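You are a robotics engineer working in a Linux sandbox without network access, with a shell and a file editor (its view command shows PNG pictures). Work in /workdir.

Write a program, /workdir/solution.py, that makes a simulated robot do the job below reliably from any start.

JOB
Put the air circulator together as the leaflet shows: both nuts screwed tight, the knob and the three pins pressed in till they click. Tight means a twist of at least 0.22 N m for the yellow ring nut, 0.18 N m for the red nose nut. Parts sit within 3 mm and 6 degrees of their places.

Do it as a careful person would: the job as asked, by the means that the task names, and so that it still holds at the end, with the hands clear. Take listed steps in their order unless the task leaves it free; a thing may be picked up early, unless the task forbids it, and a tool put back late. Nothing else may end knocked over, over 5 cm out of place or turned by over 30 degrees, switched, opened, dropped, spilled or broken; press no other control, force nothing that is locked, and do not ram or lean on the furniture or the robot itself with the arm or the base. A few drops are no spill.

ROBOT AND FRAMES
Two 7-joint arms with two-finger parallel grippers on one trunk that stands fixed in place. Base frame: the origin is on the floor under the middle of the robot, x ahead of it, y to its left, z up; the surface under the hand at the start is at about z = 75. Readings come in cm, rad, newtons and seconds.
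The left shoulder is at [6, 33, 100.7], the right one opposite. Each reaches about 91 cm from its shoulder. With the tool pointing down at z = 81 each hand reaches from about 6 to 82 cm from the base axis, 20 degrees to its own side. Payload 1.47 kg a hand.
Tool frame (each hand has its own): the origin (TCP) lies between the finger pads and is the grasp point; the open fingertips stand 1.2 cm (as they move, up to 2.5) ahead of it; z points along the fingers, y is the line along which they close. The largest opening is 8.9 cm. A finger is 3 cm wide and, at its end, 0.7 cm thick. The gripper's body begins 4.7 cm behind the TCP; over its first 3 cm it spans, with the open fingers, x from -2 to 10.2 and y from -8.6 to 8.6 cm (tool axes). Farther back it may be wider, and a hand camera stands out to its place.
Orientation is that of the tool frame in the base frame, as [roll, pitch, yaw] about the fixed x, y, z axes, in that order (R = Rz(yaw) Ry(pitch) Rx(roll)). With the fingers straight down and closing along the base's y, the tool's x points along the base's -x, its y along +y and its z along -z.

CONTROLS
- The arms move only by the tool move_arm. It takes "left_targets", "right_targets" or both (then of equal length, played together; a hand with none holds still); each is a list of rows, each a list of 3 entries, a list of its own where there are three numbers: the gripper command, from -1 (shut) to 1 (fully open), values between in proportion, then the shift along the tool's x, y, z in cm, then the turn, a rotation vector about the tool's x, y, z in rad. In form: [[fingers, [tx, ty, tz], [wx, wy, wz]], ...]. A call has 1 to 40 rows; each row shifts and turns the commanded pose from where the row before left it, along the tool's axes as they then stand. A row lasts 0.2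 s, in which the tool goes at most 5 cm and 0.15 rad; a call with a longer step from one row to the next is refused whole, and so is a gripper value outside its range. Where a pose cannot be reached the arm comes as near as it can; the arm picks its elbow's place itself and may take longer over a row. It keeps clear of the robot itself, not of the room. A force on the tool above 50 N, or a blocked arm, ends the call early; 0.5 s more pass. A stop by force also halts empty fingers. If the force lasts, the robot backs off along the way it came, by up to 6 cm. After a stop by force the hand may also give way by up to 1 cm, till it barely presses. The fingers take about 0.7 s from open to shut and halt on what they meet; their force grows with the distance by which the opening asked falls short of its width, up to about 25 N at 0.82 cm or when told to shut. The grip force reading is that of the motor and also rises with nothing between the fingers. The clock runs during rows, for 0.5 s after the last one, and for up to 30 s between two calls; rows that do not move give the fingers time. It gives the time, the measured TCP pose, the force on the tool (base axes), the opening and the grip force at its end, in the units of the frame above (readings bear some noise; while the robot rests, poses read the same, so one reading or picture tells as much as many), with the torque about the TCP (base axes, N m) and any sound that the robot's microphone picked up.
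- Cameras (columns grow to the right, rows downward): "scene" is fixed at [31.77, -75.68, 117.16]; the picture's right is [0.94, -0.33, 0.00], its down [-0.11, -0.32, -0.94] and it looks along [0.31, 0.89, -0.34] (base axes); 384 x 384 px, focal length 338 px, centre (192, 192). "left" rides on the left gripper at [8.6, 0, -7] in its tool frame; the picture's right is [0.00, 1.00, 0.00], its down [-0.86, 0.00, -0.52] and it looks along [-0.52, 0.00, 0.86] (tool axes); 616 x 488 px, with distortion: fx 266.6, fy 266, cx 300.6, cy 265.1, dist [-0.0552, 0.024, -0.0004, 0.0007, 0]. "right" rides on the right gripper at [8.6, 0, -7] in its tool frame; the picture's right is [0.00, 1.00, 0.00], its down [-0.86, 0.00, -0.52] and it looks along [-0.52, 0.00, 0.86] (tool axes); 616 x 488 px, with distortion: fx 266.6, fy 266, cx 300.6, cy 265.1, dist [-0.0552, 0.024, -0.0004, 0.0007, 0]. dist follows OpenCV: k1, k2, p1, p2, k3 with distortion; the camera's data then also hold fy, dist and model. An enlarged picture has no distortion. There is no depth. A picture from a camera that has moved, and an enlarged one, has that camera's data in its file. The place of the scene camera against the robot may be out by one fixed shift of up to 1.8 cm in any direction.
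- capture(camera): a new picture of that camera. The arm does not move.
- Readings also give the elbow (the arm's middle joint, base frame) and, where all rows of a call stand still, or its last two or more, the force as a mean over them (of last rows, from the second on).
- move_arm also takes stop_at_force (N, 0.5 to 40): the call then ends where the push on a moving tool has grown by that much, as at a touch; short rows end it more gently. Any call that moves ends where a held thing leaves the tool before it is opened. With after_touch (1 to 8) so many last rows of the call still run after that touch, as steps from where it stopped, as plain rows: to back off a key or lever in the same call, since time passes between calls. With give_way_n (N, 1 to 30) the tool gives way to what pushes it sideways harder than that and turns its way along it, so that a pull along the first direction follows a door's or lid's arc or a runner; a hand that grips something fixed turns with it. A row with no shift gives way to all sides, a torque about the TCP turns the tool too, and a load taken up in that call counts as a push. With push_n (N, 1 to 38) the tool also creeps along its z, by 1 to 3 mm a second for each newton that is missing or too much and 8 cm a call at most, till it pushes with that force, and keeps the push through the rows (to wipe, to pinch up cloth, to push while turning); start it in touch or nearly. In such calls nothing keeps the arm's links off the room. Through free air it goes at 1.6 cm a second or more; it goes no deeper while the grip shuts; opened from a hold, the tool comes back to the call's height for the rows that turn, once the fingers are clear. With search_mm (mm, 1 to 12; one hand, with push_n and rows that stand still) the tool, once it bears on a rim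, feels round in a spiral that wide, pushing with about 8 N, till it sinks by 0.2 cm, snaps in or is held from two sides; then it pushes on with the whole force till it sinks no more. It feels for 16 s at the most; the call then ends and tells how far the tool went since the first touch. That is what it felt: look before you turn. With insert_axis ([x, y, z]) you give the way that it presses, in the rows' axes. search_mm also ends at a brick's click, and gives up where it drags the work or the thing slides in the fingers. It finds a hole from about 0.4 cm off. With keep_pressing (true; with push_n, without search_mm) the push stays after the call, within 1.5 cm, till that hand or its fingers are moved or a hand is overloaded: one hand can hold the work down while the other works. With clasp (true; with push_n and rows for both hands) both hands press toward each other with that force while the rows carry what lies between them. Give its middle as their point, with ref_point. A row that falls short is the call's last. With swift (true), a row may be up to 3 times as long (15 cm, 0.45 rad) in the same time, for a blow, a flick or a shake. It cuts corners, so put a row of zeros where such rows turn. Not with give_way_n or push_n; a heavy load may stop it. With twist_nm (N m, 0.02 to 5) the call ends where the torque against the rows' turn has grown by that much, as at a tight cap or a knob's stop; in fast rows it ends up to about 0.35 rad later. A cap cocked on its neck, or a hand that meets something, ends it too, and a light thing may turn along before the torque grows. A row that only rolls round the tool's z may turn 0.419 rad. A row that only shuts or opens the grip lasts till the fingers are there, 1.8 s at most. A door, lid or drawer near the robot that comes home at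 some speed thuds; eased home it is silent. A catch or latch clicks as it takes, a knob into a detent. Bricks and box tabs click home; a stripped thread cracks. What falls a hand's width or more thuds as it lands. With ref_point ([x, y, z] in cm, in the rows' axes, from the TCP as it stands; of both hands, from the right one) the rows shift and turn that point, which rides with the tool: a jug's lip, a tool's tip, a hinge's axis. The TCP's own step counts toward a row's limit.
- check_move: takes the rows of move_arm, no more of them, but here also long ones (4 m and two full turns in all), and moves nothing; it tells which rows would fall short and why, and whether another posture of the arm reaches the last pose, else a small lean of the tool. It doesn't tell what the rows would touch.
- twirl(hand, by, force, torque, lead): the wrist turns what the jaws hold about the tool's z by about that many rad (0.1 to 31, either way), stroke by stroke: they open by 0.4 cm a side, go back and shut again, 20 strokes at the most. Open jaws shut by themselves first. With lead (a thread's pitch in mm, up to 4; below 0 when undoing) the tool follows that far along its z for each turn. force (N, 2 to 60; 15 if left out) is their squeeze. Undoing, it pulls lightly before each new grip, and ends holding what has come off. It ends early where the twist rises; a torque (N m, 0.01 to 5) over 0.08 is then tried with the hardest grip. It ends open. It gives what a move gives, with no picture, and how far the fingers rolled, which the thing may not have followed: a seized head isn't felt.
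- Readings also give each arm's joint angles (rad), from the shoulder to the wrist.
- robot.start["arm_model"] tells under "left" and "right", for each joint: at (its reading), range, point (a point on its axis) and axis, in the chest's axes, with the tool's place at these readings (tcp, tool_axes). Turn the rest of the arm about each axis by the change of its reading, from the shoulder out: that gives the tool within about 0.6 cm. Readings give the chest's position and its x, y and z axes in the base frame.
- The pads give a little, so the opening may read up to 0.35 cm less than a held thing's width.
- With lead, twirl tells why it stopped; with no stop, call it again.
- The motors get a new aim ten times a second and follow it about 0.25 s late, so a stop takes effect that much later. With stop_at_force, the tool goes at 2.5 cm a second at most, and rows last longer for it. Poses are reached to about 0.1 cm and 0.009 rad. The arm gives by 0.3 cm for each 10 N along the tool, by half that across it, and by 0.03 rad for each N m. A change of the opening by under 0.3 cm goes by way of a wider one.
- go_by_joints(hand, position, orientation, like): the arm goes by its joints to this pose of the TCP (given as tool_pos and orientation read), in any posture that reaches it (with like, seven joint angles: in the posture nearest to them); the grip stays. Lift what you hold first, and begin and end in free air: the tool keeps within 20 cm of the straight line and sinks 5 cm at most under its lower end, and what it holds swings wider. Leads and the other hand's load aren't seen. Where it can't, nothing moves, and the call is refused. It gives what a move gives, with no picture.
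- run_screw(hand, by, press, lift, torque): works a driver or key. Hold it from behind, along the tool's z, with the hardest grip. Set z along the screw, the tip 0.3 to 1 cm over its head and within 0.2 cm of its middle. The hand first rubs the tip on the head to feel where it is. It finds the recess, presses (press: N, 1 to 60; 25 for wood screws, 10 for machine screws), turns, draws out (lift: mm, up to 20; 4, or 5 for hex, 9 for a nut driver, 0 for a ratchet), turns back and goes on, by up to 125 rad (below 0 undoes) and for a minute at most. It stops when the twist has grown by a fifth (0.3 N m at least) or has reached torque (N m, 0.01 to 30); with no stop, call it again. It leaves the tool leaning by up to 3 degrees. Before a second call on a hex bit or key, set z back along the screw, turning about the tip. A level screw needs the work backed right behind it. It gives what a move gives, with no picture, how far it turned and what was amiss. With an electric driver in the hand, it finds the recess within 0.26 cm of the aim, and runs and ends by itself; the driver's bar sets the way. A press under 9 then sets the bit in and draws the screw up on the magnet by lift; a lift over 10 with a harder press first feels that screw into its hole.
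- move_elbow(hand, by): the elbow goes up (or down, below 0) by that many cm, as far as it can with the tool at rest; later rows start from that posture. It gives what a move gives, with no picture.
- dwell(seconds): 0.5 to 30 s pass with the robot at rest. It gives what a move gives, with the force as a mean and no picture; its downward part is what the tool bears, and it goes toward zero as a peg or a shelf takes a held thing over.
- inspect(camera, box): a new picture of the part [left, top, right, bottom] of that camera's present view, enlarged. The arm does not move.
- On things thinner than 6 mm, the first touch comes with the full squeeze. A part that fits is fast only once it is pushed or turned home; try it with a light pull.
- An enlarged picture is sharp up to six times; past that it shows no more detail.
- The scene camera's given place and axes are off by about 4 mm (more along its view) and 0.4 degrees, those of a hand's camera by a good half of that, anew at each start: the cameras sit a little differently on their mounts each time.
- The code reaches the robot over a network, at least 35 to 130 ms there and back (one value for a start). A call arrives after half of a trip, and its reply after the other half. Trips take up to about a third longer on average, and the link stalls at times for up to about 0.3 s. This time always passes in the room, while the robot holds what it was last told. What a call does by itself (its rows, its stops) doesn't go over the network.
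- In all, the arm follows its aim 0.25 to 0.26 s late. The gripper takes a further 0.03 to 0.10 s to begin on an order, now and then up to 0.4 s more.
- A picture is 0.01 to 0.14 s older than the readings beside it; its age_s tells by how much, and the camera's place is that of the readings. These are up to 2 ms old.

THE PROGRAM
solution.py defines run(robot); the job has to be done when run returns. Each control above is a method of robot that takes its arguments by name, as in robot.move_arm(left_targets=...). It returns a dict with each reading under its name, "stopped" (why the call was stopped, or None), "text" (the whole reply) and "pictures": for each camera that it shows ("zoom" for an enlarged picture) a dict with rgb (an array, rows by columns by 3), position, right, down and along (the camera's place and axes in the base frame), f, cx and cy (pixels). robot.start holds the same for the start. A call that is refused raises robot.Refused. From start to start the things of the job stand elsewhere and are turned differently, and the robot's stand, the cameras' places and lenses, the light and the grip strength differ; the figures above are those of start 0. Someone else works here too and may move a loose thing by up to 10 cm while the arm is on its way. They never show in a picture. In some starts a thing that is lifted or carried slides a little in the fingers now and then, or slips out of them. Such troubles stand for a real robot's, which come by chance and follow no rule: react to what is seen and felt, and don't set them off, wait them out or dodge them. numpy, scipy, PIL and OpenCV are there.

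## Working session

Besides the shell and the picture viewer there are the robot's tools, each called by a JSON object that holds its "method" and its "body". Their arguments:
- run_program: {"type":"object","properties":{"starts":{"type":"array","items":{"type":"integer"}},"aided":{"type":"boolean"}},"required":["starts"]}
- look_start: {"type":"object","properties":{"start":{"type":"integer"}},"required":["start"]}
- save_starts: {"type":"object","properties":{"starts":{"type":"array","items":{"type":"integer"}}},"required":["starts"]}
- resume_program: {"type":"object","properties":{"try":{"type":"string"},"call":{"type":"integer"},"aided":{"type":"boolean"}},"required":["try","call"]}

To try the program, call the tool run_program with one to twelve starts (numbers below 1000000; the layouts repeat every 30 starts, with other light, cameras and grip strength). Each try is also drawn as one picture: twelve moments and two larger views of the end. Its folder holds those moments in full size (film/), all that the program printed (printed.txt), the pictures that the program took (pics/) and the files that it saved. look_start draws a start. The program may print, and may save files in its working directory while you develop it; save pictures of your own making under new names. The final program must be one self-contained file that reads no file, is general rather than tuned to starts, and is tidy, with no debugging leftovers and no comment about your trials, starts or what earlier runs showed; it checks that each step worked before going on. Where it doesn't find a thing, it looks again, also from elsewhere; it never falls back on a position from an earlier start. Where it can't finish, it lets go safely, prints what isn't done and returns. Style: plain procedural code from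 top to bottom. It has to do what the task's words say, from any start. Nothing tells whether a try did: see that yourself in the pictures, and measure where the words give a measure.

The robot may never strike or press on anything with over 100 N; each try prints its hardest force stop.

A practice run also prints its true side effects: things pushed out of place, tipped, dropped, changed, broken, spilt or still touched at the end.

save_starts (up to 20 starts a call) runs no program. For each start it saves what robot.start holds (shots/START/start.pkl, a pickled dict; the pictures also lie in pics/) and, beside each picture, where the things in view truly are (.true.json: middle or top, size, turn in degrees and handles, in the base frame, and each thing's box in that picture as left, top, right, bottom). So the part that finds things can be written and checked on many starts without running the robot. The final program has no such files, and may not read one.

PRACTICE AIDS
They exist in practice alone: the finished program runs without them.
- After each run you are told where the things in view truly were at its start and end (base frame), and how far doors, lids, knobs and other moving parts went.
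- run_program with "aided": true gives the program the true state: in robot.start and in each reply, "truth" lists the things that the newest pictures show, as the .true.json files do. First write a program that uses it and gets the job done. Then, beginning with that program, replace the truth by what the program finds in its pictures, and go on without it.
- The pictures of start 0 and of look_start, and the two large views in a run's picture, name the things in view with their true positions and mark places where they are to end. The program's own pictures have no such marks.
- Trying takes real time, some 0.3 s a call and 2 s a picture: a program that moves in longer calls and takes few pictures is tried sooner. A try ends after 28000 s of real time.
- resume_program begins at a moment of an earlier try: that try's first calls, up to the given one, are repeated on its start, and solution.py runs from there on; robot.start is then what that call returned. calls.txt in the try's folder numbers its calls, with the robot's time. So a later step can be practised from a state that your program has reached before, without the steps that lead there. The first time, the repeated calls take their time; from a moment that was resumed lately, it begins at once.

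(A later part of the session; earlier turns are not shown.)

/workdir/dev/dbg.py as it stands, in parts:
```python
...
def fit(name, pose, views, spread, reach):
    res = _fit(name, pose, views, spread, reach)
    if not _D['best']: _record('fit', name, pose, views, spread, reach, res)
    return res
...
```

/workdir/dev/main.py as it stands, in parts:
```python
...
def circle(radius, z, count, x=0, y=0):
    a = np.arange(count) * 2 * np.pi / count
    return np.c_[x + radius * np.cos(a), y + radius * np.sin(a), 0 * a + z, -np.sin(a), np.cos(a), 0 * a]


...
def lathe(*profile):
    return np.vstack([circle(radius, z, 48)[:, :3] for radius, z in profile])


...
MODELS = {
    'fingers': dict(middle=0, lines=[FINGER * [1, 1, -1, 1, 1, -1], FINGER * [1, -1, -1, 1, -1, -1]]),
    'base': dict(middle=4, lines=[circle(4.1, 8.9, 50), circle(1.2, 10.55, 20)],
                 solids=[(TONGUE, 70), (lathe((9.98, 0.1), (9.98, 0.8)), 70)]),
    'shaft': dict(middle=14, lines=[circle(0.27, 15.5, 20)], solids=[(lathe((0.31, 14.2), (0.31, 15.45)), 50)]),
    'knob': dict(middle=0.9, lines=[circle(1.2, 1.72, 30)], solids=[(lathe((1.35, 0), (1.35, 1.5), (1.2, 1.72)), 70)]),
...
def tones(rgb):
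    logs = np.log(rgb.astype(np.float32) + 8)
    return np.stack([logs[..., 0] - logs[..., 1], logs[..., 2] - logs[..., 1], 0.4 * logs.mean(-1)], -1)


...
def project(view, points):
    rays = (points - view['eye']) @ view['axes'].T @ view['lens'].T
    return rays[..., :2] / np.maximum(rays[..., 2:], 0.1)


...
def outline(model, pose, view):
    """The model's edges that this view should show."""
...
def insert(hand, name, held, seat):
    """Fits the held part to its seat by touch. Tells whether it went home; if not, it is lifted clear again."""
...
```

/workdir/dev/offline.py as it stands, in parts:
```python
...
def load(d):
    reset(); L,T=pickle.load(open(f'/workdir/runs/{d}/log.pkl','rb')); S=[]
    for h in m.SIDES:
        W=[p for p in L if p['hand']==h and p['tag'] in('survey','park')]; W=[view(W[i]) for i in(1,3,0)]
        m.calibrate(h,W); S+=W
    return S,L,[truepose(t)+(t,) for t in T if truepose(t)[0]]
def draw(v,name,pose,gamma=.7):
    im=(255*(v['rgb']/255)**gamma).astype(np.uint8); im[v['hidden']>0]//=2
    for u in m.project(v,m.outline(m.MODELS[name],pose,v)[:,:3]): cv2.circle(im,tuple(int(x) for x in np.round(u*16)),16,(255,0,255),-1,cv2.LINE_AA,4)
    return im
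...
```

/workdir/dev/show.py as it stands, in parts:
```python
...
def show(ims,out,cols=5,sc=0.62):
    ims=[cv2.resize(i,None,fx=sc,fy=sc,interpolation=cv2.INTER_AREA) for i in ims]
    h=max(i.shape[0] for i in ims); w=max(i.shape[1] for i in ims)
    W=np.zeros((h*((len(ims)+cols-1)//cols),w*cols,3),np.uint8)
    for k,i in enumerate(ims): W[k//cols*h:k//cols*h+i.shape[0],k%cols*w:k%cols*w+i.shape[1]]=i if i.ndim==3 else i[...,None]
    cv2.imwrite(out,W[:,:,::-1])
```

```bash
cd /workdir && cat dev/dbg.py dev/build.sh; cat runs/019_start12/log.txt | cut -c1-200
```

```text
# ======== development hooks ========
import os, pickle, time, sys
np.set_printoptions(precision=2, suppress=True, linewidth=200)
_D = dict(n=0, calls=0, truth={}, best=0)
_KEY = {'speed knob':'knob','nose':'nose nut','ring nut':'ring nut','push pin':'pin','impeller':'impeller','rear':'rear guard','black front':'front guard','circulator base':'base'}
def _log(*a, loud=False):
    t = ' '.join(str(x) for x in a)
    with open('log.txt', 'a') as f: f.write('%4d %6.1f ' % (_D['calls'], world['readings']['t']) + t + '\n')
    if loud: print(t)
def _true(t):
    k = [v for n, v in _KEY.items() if n in t['name']]
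    if not k or 'foot_top_z' not in t: return None
    k = k[0]; a = np.radians(t['yaw'] + 90); off = {'rear guard':1.1,'front guard':1.1,'impeller':.45,'base':-2.4}.get(k, 0)
    return k, np.array([t['centre'][0]-off*np.cos(a), t['centre'][1]-off*np.sin(a), t['foot_top_z'][0]]), t['yaw']+90, t['tilt']
_call = call
def call(control, **k):
    r = _call(control, **k); _D['calls'] += 1
    if r.get('truth'): _D['truth'] = [x for x in map(_true, r['truth']) if x]
    if 'left_tool_pos' in r and control not in ('capture', 'inspect'):
        h = k.get('hand') or ('left' if 'left_targets' in k else 'right')
        extra = [l[:200] for l in r['text'].split('\n') if not l.startswith(('left_','right_','chest','t:','left joints','right joints','stopped','stops so far'))]
        opts = {a: b for a, b in k.items() if a in ('stop_at_force','push_n','search_mm','torque')}
        _log('    ', control[:5], h[0], len(k.get(h+'_targets', [])), ' '.join('%s=%s' % (a[:4], b) for a, b in opts.items()), np.array(r[h+'_tool_pos']), 'F', np.array(r[h+'_ft_force']), 'w', r[h+'_grip_width'], (r['stopped'] or '')[:110], extra or '')
    return r
def _pack(v):
    return dict({k: v[k] for k in ('eye','axes','lens','tool','hand') if k in v}, png=cv2.imencode('.png', v['rgb'])[1], hidden=cv2.imencode('.png', v['hidden'])[1])
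def _record(kind, name, start, views, spread, reach, res):
    if name == 'fingers': _log('fingers', res[0][0], round(res[1], 2)); return
    (p, R), sc = res; _D['n'] += 1; who = sys._getframe(2).f_code.co_name
    tr = [t for t in _D['truth'] if t[0] == ('base' if name == 'shaft' else name)]
    tr = min(tr, key=lambda t: norm(t[1]-p)) if tr else None
    mid = p + PARTS[name]['height']/2*R[:,2]*[1,1,0] if name in PARTS else p
    _log('  fit#%d' % _D['n'], who, name, 'score %.2f' % sc, p, 'moved', p-start[0], 'tilt %.1f' % np.degrees(tilt(R)), 'yaw %.1f' % np.degrees(heading(R)),
         ('| err %s yaw %.0f tilt %.0f' % (mid-tr[1], tr[2], tr[3])) if tr else '')
    os.makedirs('fits', exist_ok=True)
    pickle.dump(dict(who=who, name=name, start=start, views=[_pack(v) for v in views], spread=spread, reach=reach, result=res, truth=tr), open('fits/%03d.pkl' % _D['n'], 'wb'))
_fit, _best = fit, best_fit
def fit(name, pose, views, spread, reach):
    res = _fit(name, pose, views, spread, reach)
    if not _D['best']: _record('fit', name, pose, views, spread, reach, res)
    return res
def best_fit(name, middle, rotations, views, spread, reach):
    _D['best'] = 1; res = _best(name, middle, rotations, views, spread, reach); _D['best'] = 0
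    _record('best', name, (middle - MODELS[name]['middle']*UP, UPRIGHT), views, spread, reach, res); return res
def _short(x):
    if isinstance(x, tuple) and len(x) == 2 and isinstance(x[0], np.ndarray): return str(x[0])
    if isinstance(x, tuple): return '(' + ', '.join(_short(y) for y in x) + ')'
    if isinstance(x, (list, dict)): return '..'
    return str(x)
def _trace(fn, loud=False):
    f = globals()[fn]
    def g(*a):
        _log('>', fn, *[_short(x) for x in a]); r = f(*a); _log('<', fn, _short(r)); return r
    globals()[fn] = g
for _f in ('pick_up','insert','set_down','move_aside','tighten','draw_fan_nearer','inspect_seat','find_part','look_at_fan'): _trace(_f)
_chart = chart_parts
def chart_parts(views):
    r = _chart(views); _log('  chart', ' '.join(k[:3] + ':' + ','.join('%.0f/%.0f=%.2f' % (p[0], p[1], s) for p, s in v) for k, v in r.items())); return r
_plan = plan_move
def plan_move(name, pose, seat, every, daring):
    r = _plan(name, pose, seat, every, daring); _D['plans'] = _D.get('plans', 0) + 1
    if r:
        h, g, s = r; a, b = compose(pose, g), compose(s, g); lean = np.arcsin(g[1][2,0])
        _D['plan'] = '%s%+.0f' % (h[0].upper(), np.degrees(lean))
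        _log('  plan', name, _D['plan'], 'grip', g[0], 'roll %.1f>%.1f stretch %.0f>%.0f' % (swing_and_roll(h,a)[1], swing_and_roll(h,b)[1], stretch(h,a), stretch(h,b)))
    else: _log('  plan', name, 'NONE')
    return r
_fit_part = fit_part
def fit_part(name, ear):
    if len(STEPS) - len(world['to do']) >= STOP_AFTER: return False
    pickle.dump({k: v for k, v in world.items() if k not in ('robot','readings')}, open('world_%d.pkl' % _D['calls'], 'wb'))
    _D['plans'] = 0; _log('=====', name, ear); r = _fit_part(name, ear)
    _log('=====', name[:5], 'ok' if r else 'FAILED', _D.get('plan'), 'x%d' % _D['plans'] if _D['plans'] != 1 else '', loud=not r or _D['plans'] != 1); return r
_bearings = get_bearings
def get_bearings():
    if not RESUME: return _bearings()
    world.update(pickle.load(open(RESUME, 'rb'))); _D['calls'] = int(RESUME.split('_')[-1][:-4]); return True
#!/bin/bash
# build.sh [stop_after] [resume pickle] [extra hook file]
cd /workdir
{ cat dev/main.py dev/dbg.py; echo "STOP_AFTER = ${1:-99}"; echo "RESUME = '${2}'"; [ -n "$3" ] && cat $3; } > solution.py
python3 -c "import ast;ast.parse(open('solution.py').read())"
   1    2.4      go_by l 0  [ 35.99  41.99 107.98] F [ 0.1 -0.5  0.6] w 8.9  
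   2    5.8      go_by r 0  [ 35.93 -42.05 107.96] F [ 0.5 -0.2 -1.1] w 8.87  
   3    7.5      move_ l 5  [ 49.93  32.09 104.98] F [0.1 0.2 0.9] w 8.9  
   5    9.7      move_ l 7  [ 47.94   8.01 104.03] F [ 0.1  0.2 -0.2] w 8.9  
   7   12.7      move_ l 10  [ 36.24  42.07 108.03] F [ 0.2 -0.5  1.1] w 8.9  
   9   14.6      move_ r 5  [ 49.99 -31.96 105.  ] F [ 0.4 -0.5 -1.1] w 8.87  
  11   16.8      move_ r 7  [ 47.95  -8.03 104.  ] F [ 0.7  0.  -0.1] w 8.87  
  13   19.8      move_ r 10  [ 36.13 -42.13 107.84] F [0.5 0.6 0.2] w 8.87  
  14   19.8 fingers [ 0.2   0.09 -0.08] 0.96
  14   19.8 fingers [0.14 0.14 0.18] 0.96
  14   19.8   chart imp:57/35=1.07 rea:76/41=0.80,81/-26=0.17 fro:77/-25=0.87,90/33=0.23,90/6=0.20 rin:54/52=0.98 nos:55/-14=0.89 kno:50/14=0.89 pin:50/-6=0.93,63/-24=0.92,59/-40=0.44,59/-38=0.40,59/-
  14   19.8 > look_at_fan
  15   31.3      move_ l 17  [68.21 20.91 97.51] F [ 0.   0.5 -0.6] w 8.9  
  17   39.1      move_ l 35  [60.16  4.66 97.61] F [ 0.9  0.  -0.4] w 8.9  
  18   39.1   fit#1 track_fan base score 0.46 [71.9  10.99 75.74] moved [-0.22  0.13 -0.16] tilt 0.0 yaw 0.3 | err [-0.1  -0.01 -0.16] yaw 0 tilt 0
  18   39.1 < look_at_fan ..
  18   39.1 ===== knob 0
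  18   39.1 > find_part knob [59.73 10.92 77.74] 0
  19   47.0      move_ l 27  [ 35.97  41.93 107.77] F [-0.5  0.2 -0.3] w 8.9  
  21   47.0   chart imp:57/35=1.08 rea:76/41=0.89,93/21=0.25,82/-23=0.24 fro:78/-25=0.88,88/2=0.37,89/27=0.29 rin:54/52=0.96 nos:55/-14=0.91 kno:50/14=0.82 pin:50/-6=0.97,63/-23=0.92,59/-41=0.45,59/-3
  22   54.0      move_ l 20  [49.65 14.13 88.48] F [-0.1 -0.7 -0.4] w 8.9  
  24   58.6      move_ l 18  [46.76 21.69 84.86] F [-0.8  0.  -0.3] w 8.9  
  25   58.6   fit#2 measure_part knob score 0.54 [49.99 13.91 75.99] moved [-0.28 -0.03  0.25] tilt 0.2 yaw -0.0 | err [-0.11  0.    0.09] yaw 158 tilt 0
  25   58.6   fit#3 measure_part knob score 0.55 [50.   13.9  75.94] moved [-0.27 -0.04  0.9 ] tilt 2.9 yaw 179.9 | err [-0.14  0.01  0.04] yaw 158 tilt 0
  25   58.6 < find_part [50.   13.9  75.74]
  25   58.6   plan knob L+0 grip [-0.87  0.23  3.11] roll 0.1>-0.4 stretch 41>52
  25   58.6 > pick_up left knob [50.   13.9  75.74] [-0.87  0.23  3.11]
  26   68.1      move_ l 17  [50.86 13.5  82.33] F [ 0.2 -0.6  0. ] w 4.46  
  27   68.1   fit#4 pick_up knob score 0.60 [49.91 13.94 75.77] moved [-0.09  0.04  0.03] tilt 0.0 yaw 179.9 | err [-0.19  0.04 -0.13] yaw 158 tilt 0
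  28   69.2      move_ l 1 stop=5 [50.82 13.74 82.35] F [ 0.7  0.2 -0.5] w 4.46  
  29   71.5      move_ l 8 stop=5 [50.72 13.7  78.82] F [-0.2 -0.5  0.3] w 4.46  
  30   73.5      move_ l 1  [50.72 13.73 78.81] F [ 0.2 -0.1  0.5] w 2.7  
  31   74.9      move_ l 4 stop=9 [50.81 13.7  80.31] F [0.2 0.2 0.3] w 2.7  
  31   74.9 < pick_up [-0.84 -0.    3.07]
  31   74.9 > insert left knob [-0.84 -0.    3.07] [59.73 10.92 77.74]
  32   77.4      move_ l 8  [60.36 10.25 83.61] F [-0.5  0.2 -0.4] w 2.7  
  33   77.4   fit#5 measure_in_hand knob score 0.73 [59.81 10.74 80.7 ] moved [ 0.06 -0.08  0.16] tilt 0.5 yaw 135.2 | err [-0.08  0.05 -0.  ] yaw 128 tilt 0
  34   79.0      move_ l 3 stop=5 [60.2  10.49 82.11] F [-0.2 -0.2 -0.1] w 2.7  
  35   79.8      move_ l 1 stop=5 [60.28 10.43 82.13] F [ 0.4 -0.8  0.2] w 2.7  
  36   81.6      move_ l 5 stop=3 [60.27 10.51 80.81] F [ 0.7  1.6 -0.6] w 2.7 stopped in row 5 (left hand): the force on the tool changed by as much as was asked; the commanded pose now li ['heard: s
  37   89.4      move_ l 5 push=24 sear=4 [60.28 10.46 80.45] F [-0.2  0.8 -0.3] w 2.65 stopped in row 5 (left hand): it sank and bears again, or is held from two sides; the commanded pose is now th [
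  37   89.4 < insert True
  38   90.4      move_ l 1  [60.31 10.5  80.35] F [1.  1.2 1.1] w 3.54  
  39   92.5      move_ l 7 stop=12 [60.3  10.44 83.23] F [ 0.4  0.5 -0.9] w 3.54  
  39   92.5 > inspect_seat knob 0
  39   92.5 > look_at_fan
  40   96.8      move_ l 18  [68.05 21.21 97.34] F [-0.2  0.3 -0.1] w 8.82  
  42  104.9      move_ l 35  [59.92  4.69 97.46] F [ 0.  -0.8  0.2] w 8.82  
  43  104.9   fit#6 track_fan base score 0.49 [71.91 11.01 75.76] moved [0.01 0.03 0.02] tilt 0.0 yaw 0.4 | err [-0.09  0.01 -0.14] yaw 0 tilt 0
  43  104.9 < look_at_fan ..
  43  104.9   fit#7 inspect_seat knob score 0.62 [59.77 10.97 77.78] moved [0.03 0.03 0.02] tilt 3.5 yaw 0.3 | err [-0.06  0.03 -0.12] yaw 125 tilt 0
  43  104.9 < inspect_seat ([59.77 10.97 77.78], True)
  43  104.9 ===== knob ok L+0 
  43  104.9 > draw_fan_nearer
  44  110.2      move_ l 13  [59.22 10.98 82.16] F [ 0.5 -0.4 -0.7] w 8.82  
  45  112.5      move_ l 8 stop=5 [59.22 10.89 78.53] F [ 0.1 -1.1 -0.6] w 8.82  
  46  114.3      move_ l 1  [59.21 10.97 78.55] F [-3.4  3.9  3.1] w 6.4  
  47  116.1      move_ l 6  [57.32 11.03 78.55] F [ 8.8  0.5 -0.2] w 6.4  
  48  117.8      move_ l 1  [57.32 11.02 78.55] F [-0.5 -0.1 -0.3] w 8.88  
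  49  120.7      move_ l 11 stop=12 [56.89 10.9  82.75] F [-0.6  1.2  0.3] w 8.88  
  49  120.7 > look_at_fan
  50  123.7      move_ l 12  [ 64.98  11.21 100.8 ] F [-0.5 -0.3  0.3] w 8.88  
  52  126.6      move_ l 10  [56.38 14.44 97.48] F [ 0.4 -0.1  0.4] w 8.88  
  53  126.6   fit#8 track_fan base score 0.58 [69.94 11.1  75.81] moved [-0.05 -0.01  0.05] tilt 0.0 yaw -0.2 | err [-0.26  0.1  -0.09] yaw 0 tilt 0
  53  126.6 < look_at_fan ..
  53  126.6 < draw_fan_nearer True
  53  126.6 ===== rear guard 0
  53  126.6 > find_part rear guard [69.94 11.1  84.81] 0
  54  132.1      move_ l 15  [ 35.9   42.03 108.  ] F [0.6 0.  0.3] w 8.88  
  56  132.1   chart imp:57/35=1.07 rea:76/41=0.88,93/20=0.32,82/-23=0.25 fro:77/-25=0.87,88/-1=0.37,88/28=0.27 rin:54/52=0.96 nos:55/-14=0.89 pin:50/-6=0.96,63/-23=0.92,59/-41=0.46,59/-37=0.44,59/-36=
  57  138.1      move_ l 17  [75.31 41.08 98.  ] F [0.1 0.  0.3] w 8.88  
  59  140.7      move_ l 8  [63.95 39.78 94.2 ] F [ 0.   0.3 -0.6] w 8.88  
  60  140.7   fit#9 measure_part rear guard score 0.80 [76.33 41.05 75.9 ] moved [ 0.82 -0.1   0.09] tilt 0.1 yaw 0.0 | err [-0.07  0.05 -0.  ] yaw 0 tilt 0
  60  140.7 < find_part [76.33 41.05 75.81]
  60  140.7   plan rear guard L+0 grip [-8.82  0.    5.78] roll -1.7>-1.2 stretch 55>54
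  60  140.7 > pick_up left rear guard [76.33 41.05 75.81] [-8.82  0.    5.78]
  61  154.5      move_ l 23  [67.62 40.97 85.15] F [-0.1 -0.1  0.6] w 2.27  
  62  154.5   fit#10 pick_up rear guard score 0.75 [76.46 41.04 75.83] moved [ 0.13 -0.01  0.03] tilt 0.2 yaw 0.1 | err [ 0.05  0.03 -0.07] yaw 0 tilt 0
  63  157.1      move_ l 8 stop=5 [67.58 41.   81.6 ] F [ 0.5 -0.2 -0.1] w 2.25  
  64  158.2      move_ l 1  [67.65 40.98 81.66] F [ 0.6  0.1 -0.2] w 0.45  
  65  159.6      move_ l 4 stop=9 [67.63 41.06 83.15] F [-0.8  1.5  0.2] w 0.45  
  65  159.6 < pick_up [-0.07 -8.82  5.84]
  65  159.6 > insert left rear guard [-0.07 -8.82  5.84] [69.94 11.1  84.81]
  66  163.5      move_ l 16  [61.09 10.95 98.72] F [ 0.4 -0.9 -1. ] w 0.45  
  67  163.5   fit#11 measure_in_hand rear guard score 0.62 [69.82 11.02 92.94] moved [-0.13  0.01  0.01] tilt 0.4 yaw -0.2 | err [ 0.02  0.01 -0.06] yaw 0 tilt 0
  68  167.2      move_ l 13 stop=5 [61.21 11.09 92.57] F [ 0.3  0.1 -0.4] w 0.45  
  69  168.0      move_ l 1 stop=5 [61.22 11.13 92.55] F [-0.4 -0.3 -0.6] w 0.45  
  70  168.9      move_ l 1 stop=5 [61.18 11.02 92.53] F [ 1.8 -0.3 -1.3] w 0.45  
  71  169.8      move_ l 1 stop=5 [61.27 11.08 92.5 ] F [0.2 0.6 0.2] w 0.45  
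  72  170.6      move_ l 1 stop=5 [61.13 11.02 92.55] F [-0.2 -0.8 -0.9] w 0.45  
  73  171.5      move_ l 1 stop=5 [61.26 11.04 92.54] F [-0.2  0.5 -0.8] w 0.45  
  74  173.7      move_ l 6 stop=3 [61.24 11.   90.53] F [ 0.4 -0.1  1.4] w 0.45 stopped in row 6 (left hand): the force on the tool changed by as much as was asked; the commanded pose now li 
  74  173.7 < insert True
  75  174.8      move_ l 1  [61.28 11.1  90.54] F [ 0.3 -0.3 -0.6] w 1.39  
  76  179.6      move_ l 21 stop=12 [61.2  11.13 98.74] F [-0.7  0.  -0.7] w 1.39  
  76  179.6 > inspect_seat rear guard 0
  77  182.7      move_ l 9  [67.75 20.24 99.61] F [ 0.4  0.1 -0.3] w 8.89  
  80  190.2      move_ l 35  [64.52  5.23 99.52] F [ 0.3  0.9 -0.3] w 8.89  ['left hand out of reach, approached as far as the arm can: row 32 (row 32: joint 1 at its end (1 is at the shoulder); short
  81  191.3      move_ l 6  [64.55  5.3  99.64] F [ 0.  -0.8 -0.7] w 8.89  ['left hand out of reach, approached as far as the arm can: row 2 (row 2: joint 1 at its end (1 is at the shoulder); short by
  82  192.3      move_ l 5  [64.52  5.31 99.58] F [-0.1  0.  -1. ] w 8.89  ['left hand out of reach, approached as far as the arm can: row 2 (row 2: joint 1 at its end (1 is at the shoulder); short by
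  82  192.3   fit#12 inspect_seat rear guard score 0.83 [70.13 11.07 84.87] moved [ 0.18 -0.03  0.06] tilt 0.1 yaw -0.1 | err [ 0.03  0.06 -0.03] yaw 0 tilt 0
  82  192.3   fit#13 track_fan rear guard score 0.83 [70.13 11.06 84.86] moved [ 0.18 -0.04 -0.  ] tilt 0.0 yaw -0.1 | err [ 0.03  0.06 -0.04] yaw 0 tilt 0
  82  192.3   fit#14 track_fan shaft score 0.44 [70.18 11.17 75.81] moved [0.05 0.1  0.  ] tilt 0.0 yaw -0.2 | err [-0.02  0.17 -0.09] yaw 0 tilt 0
  82  192.3 < inspect_seat ([70.13 11.07 84.87], True)
  82  192.3 ===== rear  ok L+0 
  83  199.4      move_ l 28  [ 35.68  41.89 107.8 ] F [-0.4 -0.4 -0.1] w 8.89  
```

```bash
cd /workdir && cat dev/offline.py dev/show.py; ls dev
```

```text
import sys; sys.path.insert(0,'/workdir/dev')
import numpy as np, pickle, time, cv2
import main as m
from main import world
from show import show
np.set_printoptions(precision=2,suppress=True,linewidth=200)
RUNS=['018_start%d'%s for s in(0,7,13,14)]+['017_start%d'%s for s in(1,6,9,12)]
KEY={'speed knob':'knob','nose':'nose nut','ring nut':'ring nut','push pin':'pin','impeller':'impeller','rear':'rear guard','black front':'front guard','circulator base':'base'}
def truepose(t):
    k=[v for n,v in KEY.items() if n in t['name']]
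    if not k or 'foot_top_z' not in t: return None,None
    k=k[0]; a=np.radians(t['yaw']+90); off={'rear guard':1.1,'front guard':1.1,'impeller':.45,'base':-2.4}.get(k,0)
    return k,(np.array([t['centre'][0]-off*np.cos(a),t['centre'][1]-off*np.sin(a),t['foot_top_z'][0]]),m.yawed(a))
def reset():
    world.clear(); world.update({'chance':np.random.default_rng(0),'shoulders':{'left':np.array([6,33,100.7]),'right':np.array([6,-33,100.7])},
      'fingers':dict.fromkeys(m.SIDES,1.),'mount error':dict.fromkeys(m.SIDES,m.ZERO),'cameras':{},'green':{},'level':75.9,'loose':[],'fitted':[],'to do':list(m.STEPS),'readings':{}})
def view(p):
    h=p['hand']; world['readings'].update({h+'_tool_pos':p['tool'][0],h+'_orientation':m.Rotation.from_matrix(p['tool'][1]).as_euler('xyz'),h+'_grip_width':p['w']})
    v=m.make_view(h,p); v['tag']=p['tag']; v['full']='dist' in p; return v
def load(d):
    reset(); L,T=pickle.load(open(f'/workdir/runs/{d}/log.pkl','rb')); S=[]
    for h in m.SIDES:
        W=[p for p in L if p['hand']==h and p['tag'] in('survey','park')]; W=[view(W[i]) for i in(1,3,0)]
        m.calibrate(h,W); S+=W
    return S,L,[truepose(t)+(t,) for t in T if truepose(t)[0]]
def draw(v,name,pose,gamma=.7):
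    im=(255*(v['rgb']/255)**gamma).astype(np.uint8); im[v['hidden']>0]//=2
    for u in m.project(v,m.outline(m.MODELS[name],pose,v)[:,:3]): cv2.circle(im,tuple(int(x) for x in np.round(u*16)),16,(255,0,255),-1,cv2.LINE_AA,4)
    return im
if __name__=='__main__':
    ims=[]
    PAL=np.array([(60,140,80),(150,100,60),(240,200,120),(200,190,170),(255,255,255),(0,0,0),(0,80,255),(255,0,0),(255,130,0),(255,255,0)])
    for d in RUNS:
        S,L,T=load(d); t0=time.time()
        m.chart_room(S); b=m.chart_base(S); world['base']=b; tb=[p for k,p,_ in T if k=='base'][0]
        print(d,world['mount error']['left'],world['mount error']['right'],'base',b[0]-tb[0],round(np.degrees(m.heading(b[1]))))
        for views in ([S] if d[2]=='7' else [S,S[2::3]]):
            pl=m.chart_parts(views); o='   '
            for k,ps in pl.items():
                tr=[p[0] for n,p,_ in T if n==k]
                o+=k[:3]+':'+','.join('%.2f(%.1f)'%(s,min(np.linalg.norm((p-t)[:2]) for t in tr)) if i<len(tr) else '%.2f'%s for i,(p,s) in enumerate(ps))+' '
            print(o,round(time.time()-t0,1))
        c=m.chart(S,1.5); im=np.tensordot(np.stack([c[k] for k in m.COLOURS],-1),PAL,1); im[~world['zone']]*=.6
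        a=world['areas']; im[a[3][0]==0]=im[a[3][0]==0]*.5+(100,0,100); im[a[2][0]==0]=(0,255,255)
        ims.append(im[::-1,::-1].astype(np.uint8))
        pickle.dump(({k:world[k] for k in('areas','mat','zone')},T),open(f'/tmp/room_{d}.pkl','wb'))
    show(ims,'/tmp/a.png',3,.85)
import pickle,sys,numpy as np,cv2
def show(ims,out,cols=5,sc=0.62):
    ims=[cv2.resize(i,None,fx=sc,fy=sc,interpolation=cv2.INTER_AREA) for i in ims]
    h=max(i.shape[0] for i in ims); w=max(i.shape[1] for i in ims)
    W=np.zeros((h*((len(ims)+cols-1)//cols),w*cols,3),np.uint8)
    for k,i in enumerate(ims): W[k//cols*h:k//cols*h+i.shape[0],k%cols*w:k%cols*w+i.shape[1]]=i if i.ndim==3 else i[...,None]
    cv2.imwrite(out,W[:,:,::-1])
build.sh
cal.py
data.py
data2.py
dbg.py
find1.py
fit0.py
fit1.py
lib0.py
main.py
meas.py
models.py
mont.py
offline.py
plantest.py
show.py
t1.py
t2.py
t3.py
tune.py
```

```bash
cd /workdir && cat > dev/fits.py <<'EOF'
import sys; sys.path.insert(0,'/workdir/dev')
from offline import *
import glob
def unpack(v):
    rgb=cv2.imdecode(v['png'],1); return dict(v,rgb=rgb,tones=m.tones(rgb),hidden=cv2.imdecode(v['hidden'],0))
def get(path):
    f=pickle.load(open(path,'rb')); f['views']=[unpack(v) for v in f['views']]; f['path']=path; return f
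def fitfile(run,n): return get('/workdir/runs/%s/fits/%03d.pkl'%(run,int(n)))
def allfits(pattern,name=None,who=None):
    for p in sorted(glob.glob('/workdir/runs/%s/fits/*.pkl'%pattern)):
        f=pickle.load(open(p,'rb'))
        if (name is None or f['name']==name) and (who is None or f['who']==who): yield get(p)
def crop(v,name,pose,im,margin=1.25,size=488):
    u=m.project(v,m.outline(m.MODELS[name],pose,dict(v,hidden=v['hidden']*0))[:,:3])
    if len(u)==0: return im
    c=(u.max(0)+u.min(0))/2; r=max((u.max(0)-u.min(0)).max()/2*margin,30)
    s=size/2/r; return cv2.warpAffine(im,np.array([[s,0,size/2-s*c[0]],[0,s,size/2-s*c[1]]]),(size,size),flags=cv2.INTER_CUBIC)
if __name__=='__main__':
    ims=[]; a=sys.argv[1:]; zoom=a[0]=='-z'; a=a[zoom:]
    for x in a:
        if not x.isdigit(): run=x; continue
        f=fitfile(run,x)
        for v in f['views']:
            im=draw(v,f['name'],f['result'][0]); ims.append(crop(v,f['name'],f['result'][0],im,2) if zoom else im)
    n=len(ims); cols=2 if n<=4 else 3 if n<=9 else 4
    show(ims,'/tmp/a.png',cols,min(1,1300/cols/ims[0].shape[1]))
EOF
python3 dev/fits.py 019_start0 6 7
```

```text
(no output)
```

View /tmp/a.png

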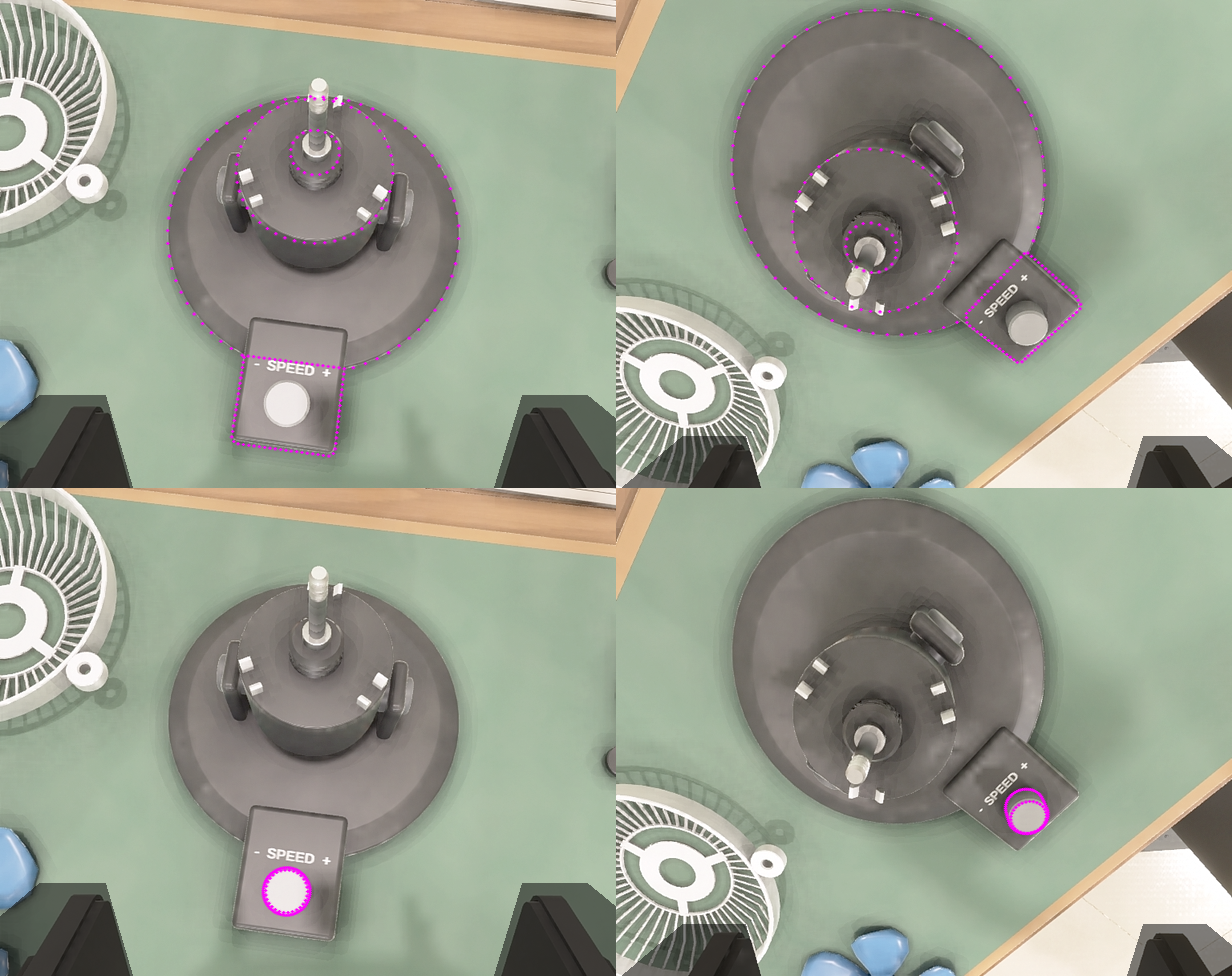

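```bash
cd /workdir && cat > /tmp/t.py <<'EOF'
import sys; sys.path.insert(0,'/workdir/dev')
from fits import *
M=m.MODELS
M['foot']=dict(middle=.5,lines=[],solids=[(m.lathe((9.98,.1),(9.98,.8)),90)])
M['tongue']=dict(middle=1,lines=[],solids=[(m.TONGUE,70)])
M['motor']=dict(middle=8.9,lines=[m.circle(4.1,8.9,60)])
M['collar']=dict(middle=11,lines=[m.circle(.72,11.2,30)])
for f in allfits('019*','base'):
    t=f['truth'][1]; o=f['path'][-24:]+' '
    for k in('base','foot','tongue','motor','collar','shaft'):
        (p,R),s=m.fit(k,(f['result'][0][0],np.eye(3)),f['views'],[.3,.3,.3,0,0,0],.5)
        o+='%s %s %.2f '%(k[:3],p-t,s)
    print(o)
f=fitfile('019_start0',6); ims=[]
for v in f['views']:
    im=(255*(v['rgb']/255)**.6).astype(np.uint8); ims.append(crop(v,'motor',f['result'][0],im,1.4,600))
show(ims,'/tmp/a.png',2,1)
EOF
python3 /tmp/t.py
```

```text
/019_start0/fits/001.pkl bas [-0.16  0.02 -0.08] 0.52 foo [-0.21  0.04 -0.01] 0.72 ton [-0.07  0.05  0.04] 0.54 mot [-0.14 -0.14  0.1 ] 0.43 col [-0.17 -0.05 -0.  ] 0.71 sha [-0.23 -0.09  0.04] 0.57 
/019_start0/fits/006.pkl bas [-0.07 -0.04 -0.14] 0.52 foo [-0.22  0.   -0.04] 0.74 ton [-0.04 -0.05 -0.09] 0.54 mot [-0.16 -0.18  0.17] 0.47 col [-0.16 -0.07  0.01] 0.73 sha [-0.07 -0.07 -0.1 ] 0.55 
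/019_start0/fits/010.pkl bas [-0.1  -0.05 -0.15] 0.53 foo [-0.27  0.   -0.01] 0.73 ton [-0.1  -0.04 -0.19] 0.57 mot [-0.06 -0.08 -0.16] 0.44 col [-0.21 -0.07  0.01] 0.74 sha [-0.12 -0.09 -0.1 ] 0.58 
019_start12/fits/001.pkl bas [ 0.02 -0.05 -0.26] 0.46 foo [-0.16 -0.03 -0.12] 0.56 ton [-0.17 -0.15 -0.73] 0.57 mot [-0.09 -0.03 -0.09] 0.37 col [ 0.01  0.06 -0.49] 0.67 sha [ 0.   -0.07 -0.21] 0.49 
019_start12/fits/006.pkl bas [-0.09  0.01 -0.17] 0.49 foo [-0.14 -0.   -0.13] 0.61 ton [ 0.01 -0.01 -0.34] 0.51 mot [-0.14 -0.04  0.04] 0.39 col [-0.02  0.06 -0.41] 0.65 sha [ 0.09 -0.01 -0.31] 0.49 
019_start12/fits/008.pkl bas [-0.26  0.11 -0.03] 0.58 foo [-0.27  0.11 -0.  ] 0.72 ton [-0.13  0.15 -0.06] 0.55 mot [-0.2   0.14  0.14] 0.46 col [-0.24  0.09  0.01] 0.72 sha [-0.24  0.07  0.03] 0.59 
```

View /tmp/a.png

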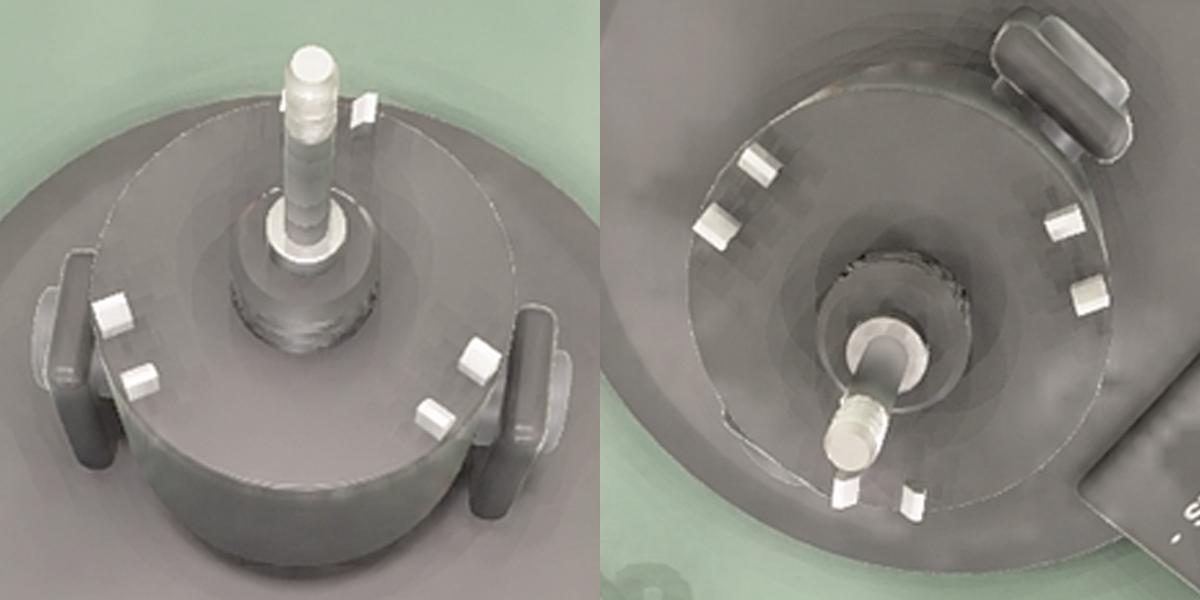

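```bash
cd /workdir && python3 - <<'EOF'
import pickle,glob,numpy as np
np.set_printoptions(precision=2,suppress=True)
p=glob.glob('shots/*/start.pkl')[0]; s=pickle.load(open(p,'rb'))
for h in('left','right'):
    a=s['arm_model'][h]
    for k in a: print(h,k,np.array(a[k]).tolist())
EOF
grep -n "out of reach" runs/019_start12/log.txt | cut -c100-400 | head -2; head -c 600 runs/019_start12/calls.txt
```

```text
left at [0.86481, -0.26512, -0.19146, 1.88513, -0.05027, 1.51687, -2.45917]
left range [[-3.05433, 3.05433], [-2.02458, 2.05949], [-3.05433, 3.05433], [-0.05236, 3.15905], [-3.05433, 3.05433], [-1.65806, 3.10669], [-3.05433, 3.05433]]
left point [[6.0, 33.0, 0.0], [6.0, 33.0, 0.0], [1.02, 38.84, 28.28], [5.01, 35.7, 29.63], [32.11, 14.17, 35.51], [32.11, 14.17, 35.51], [38.01, 9.37, 25.81]]
left axis [[0.0, 0.0, -1.0], [0.7609, 0.6488, 0.0], [0.17, -0.1993, -0.9651], [0.6279, 0.7767, -0.0498], [-0.7748, 0.6299, 0.0539], [0.6308, 0.7759, 0.0004], [-0.0003, -0.0003, 1.0]]
left slides [False, False, False, False, False, False, False]
left tcp [38.02, 9.38, 10.83]
left tool_axes [[-1.0, 0.0002, -0.0003], [0.0002, 1.0, 0.0003], [0.0003, 0.0003, -1.0]]
right at [1.33256, -0.68923, -0.73147, 2.08724, -0.4393, 1.60099, -2.42915]
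right range [[-3.05433, 3.05433], [-2.02458, 2.05949], [-3.05433, 3.05433], [-0.05236, 3.15905], [-3.05433, 3.05433], [-1.65806, 3.10669], [-3.05433, 3.05433]]
right point [[6.0, -33.0, 0.0], [6.0, -33.0, 0.0], [1.6, -51.11, 22.61], [5.72, -49.01, 25.1], [33.62, -29.26, 33.16], [33.62, -29.26, 33.16], [39.38, -24.29, 23.46]]
right axis [[0.0, 0.0, 1.0], [-0.9718, 0.236, 0.0], [-0.1501, -0.618, 0.7717], [-0.6016, 0.6765, 0.4248], [0.7564, 0.6534, 0.0306], [-0.6537, 0.7568, -0.0003], [0.0004, 0.0, -1.0]]
right slides [False, False, False, False, False, False, False]
right tcp [39.38, -24.29, 8.48]
right tool_axes [[-1.0, 0.0, -0.0004], [0.0, 1.0, 0.0], [0.0004, 0.0, -1.0]]
each, approached as far as the arm can: row 32 (row 32: joint 1 at its end (1 is at the shoulder); short by 0.5 cm and 0.07 rad)']
ach, approached as far as the arm can: row 2 (row 2: joint 1 at its end (1 is at the shoulder); short by 0.5 cm and 0.052 rad)']
1 2.4 s go_by_joints
2 5.8 s go_by_joints
3 7.5 s move_arm
4 7.6 s capture
5 9.7 s move_arm
6 9.9 s capture
7 12.7 s move_arm
8 12.9 s capture
9 14.6 s move_arm
10 14.7 s capture
11 16.8 s move_arm
12 17.0 s capture
13 19.8 s move_arm
14 20.0 s capture
15 31.3 s move_arm
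16 31.4 s inspect
17 39.1 s move_arm
18 39.3 s inspect
19 47.0 s move_arm
20 47.1 s capture
21 47.3 s capture
22 54.0 s move_arm
23 54.1 s inspect
24 58.6 s move_arm
25 58.7 s inspect
26 68.1 s move_arm
27 68.2 s inspect
28 69.2 s move_arm
29 71.5 s move_arm
30 73.5 s move_arm
31 74.9 s move_arm
32 77.4 s move_arm
33 77.6 s in
```

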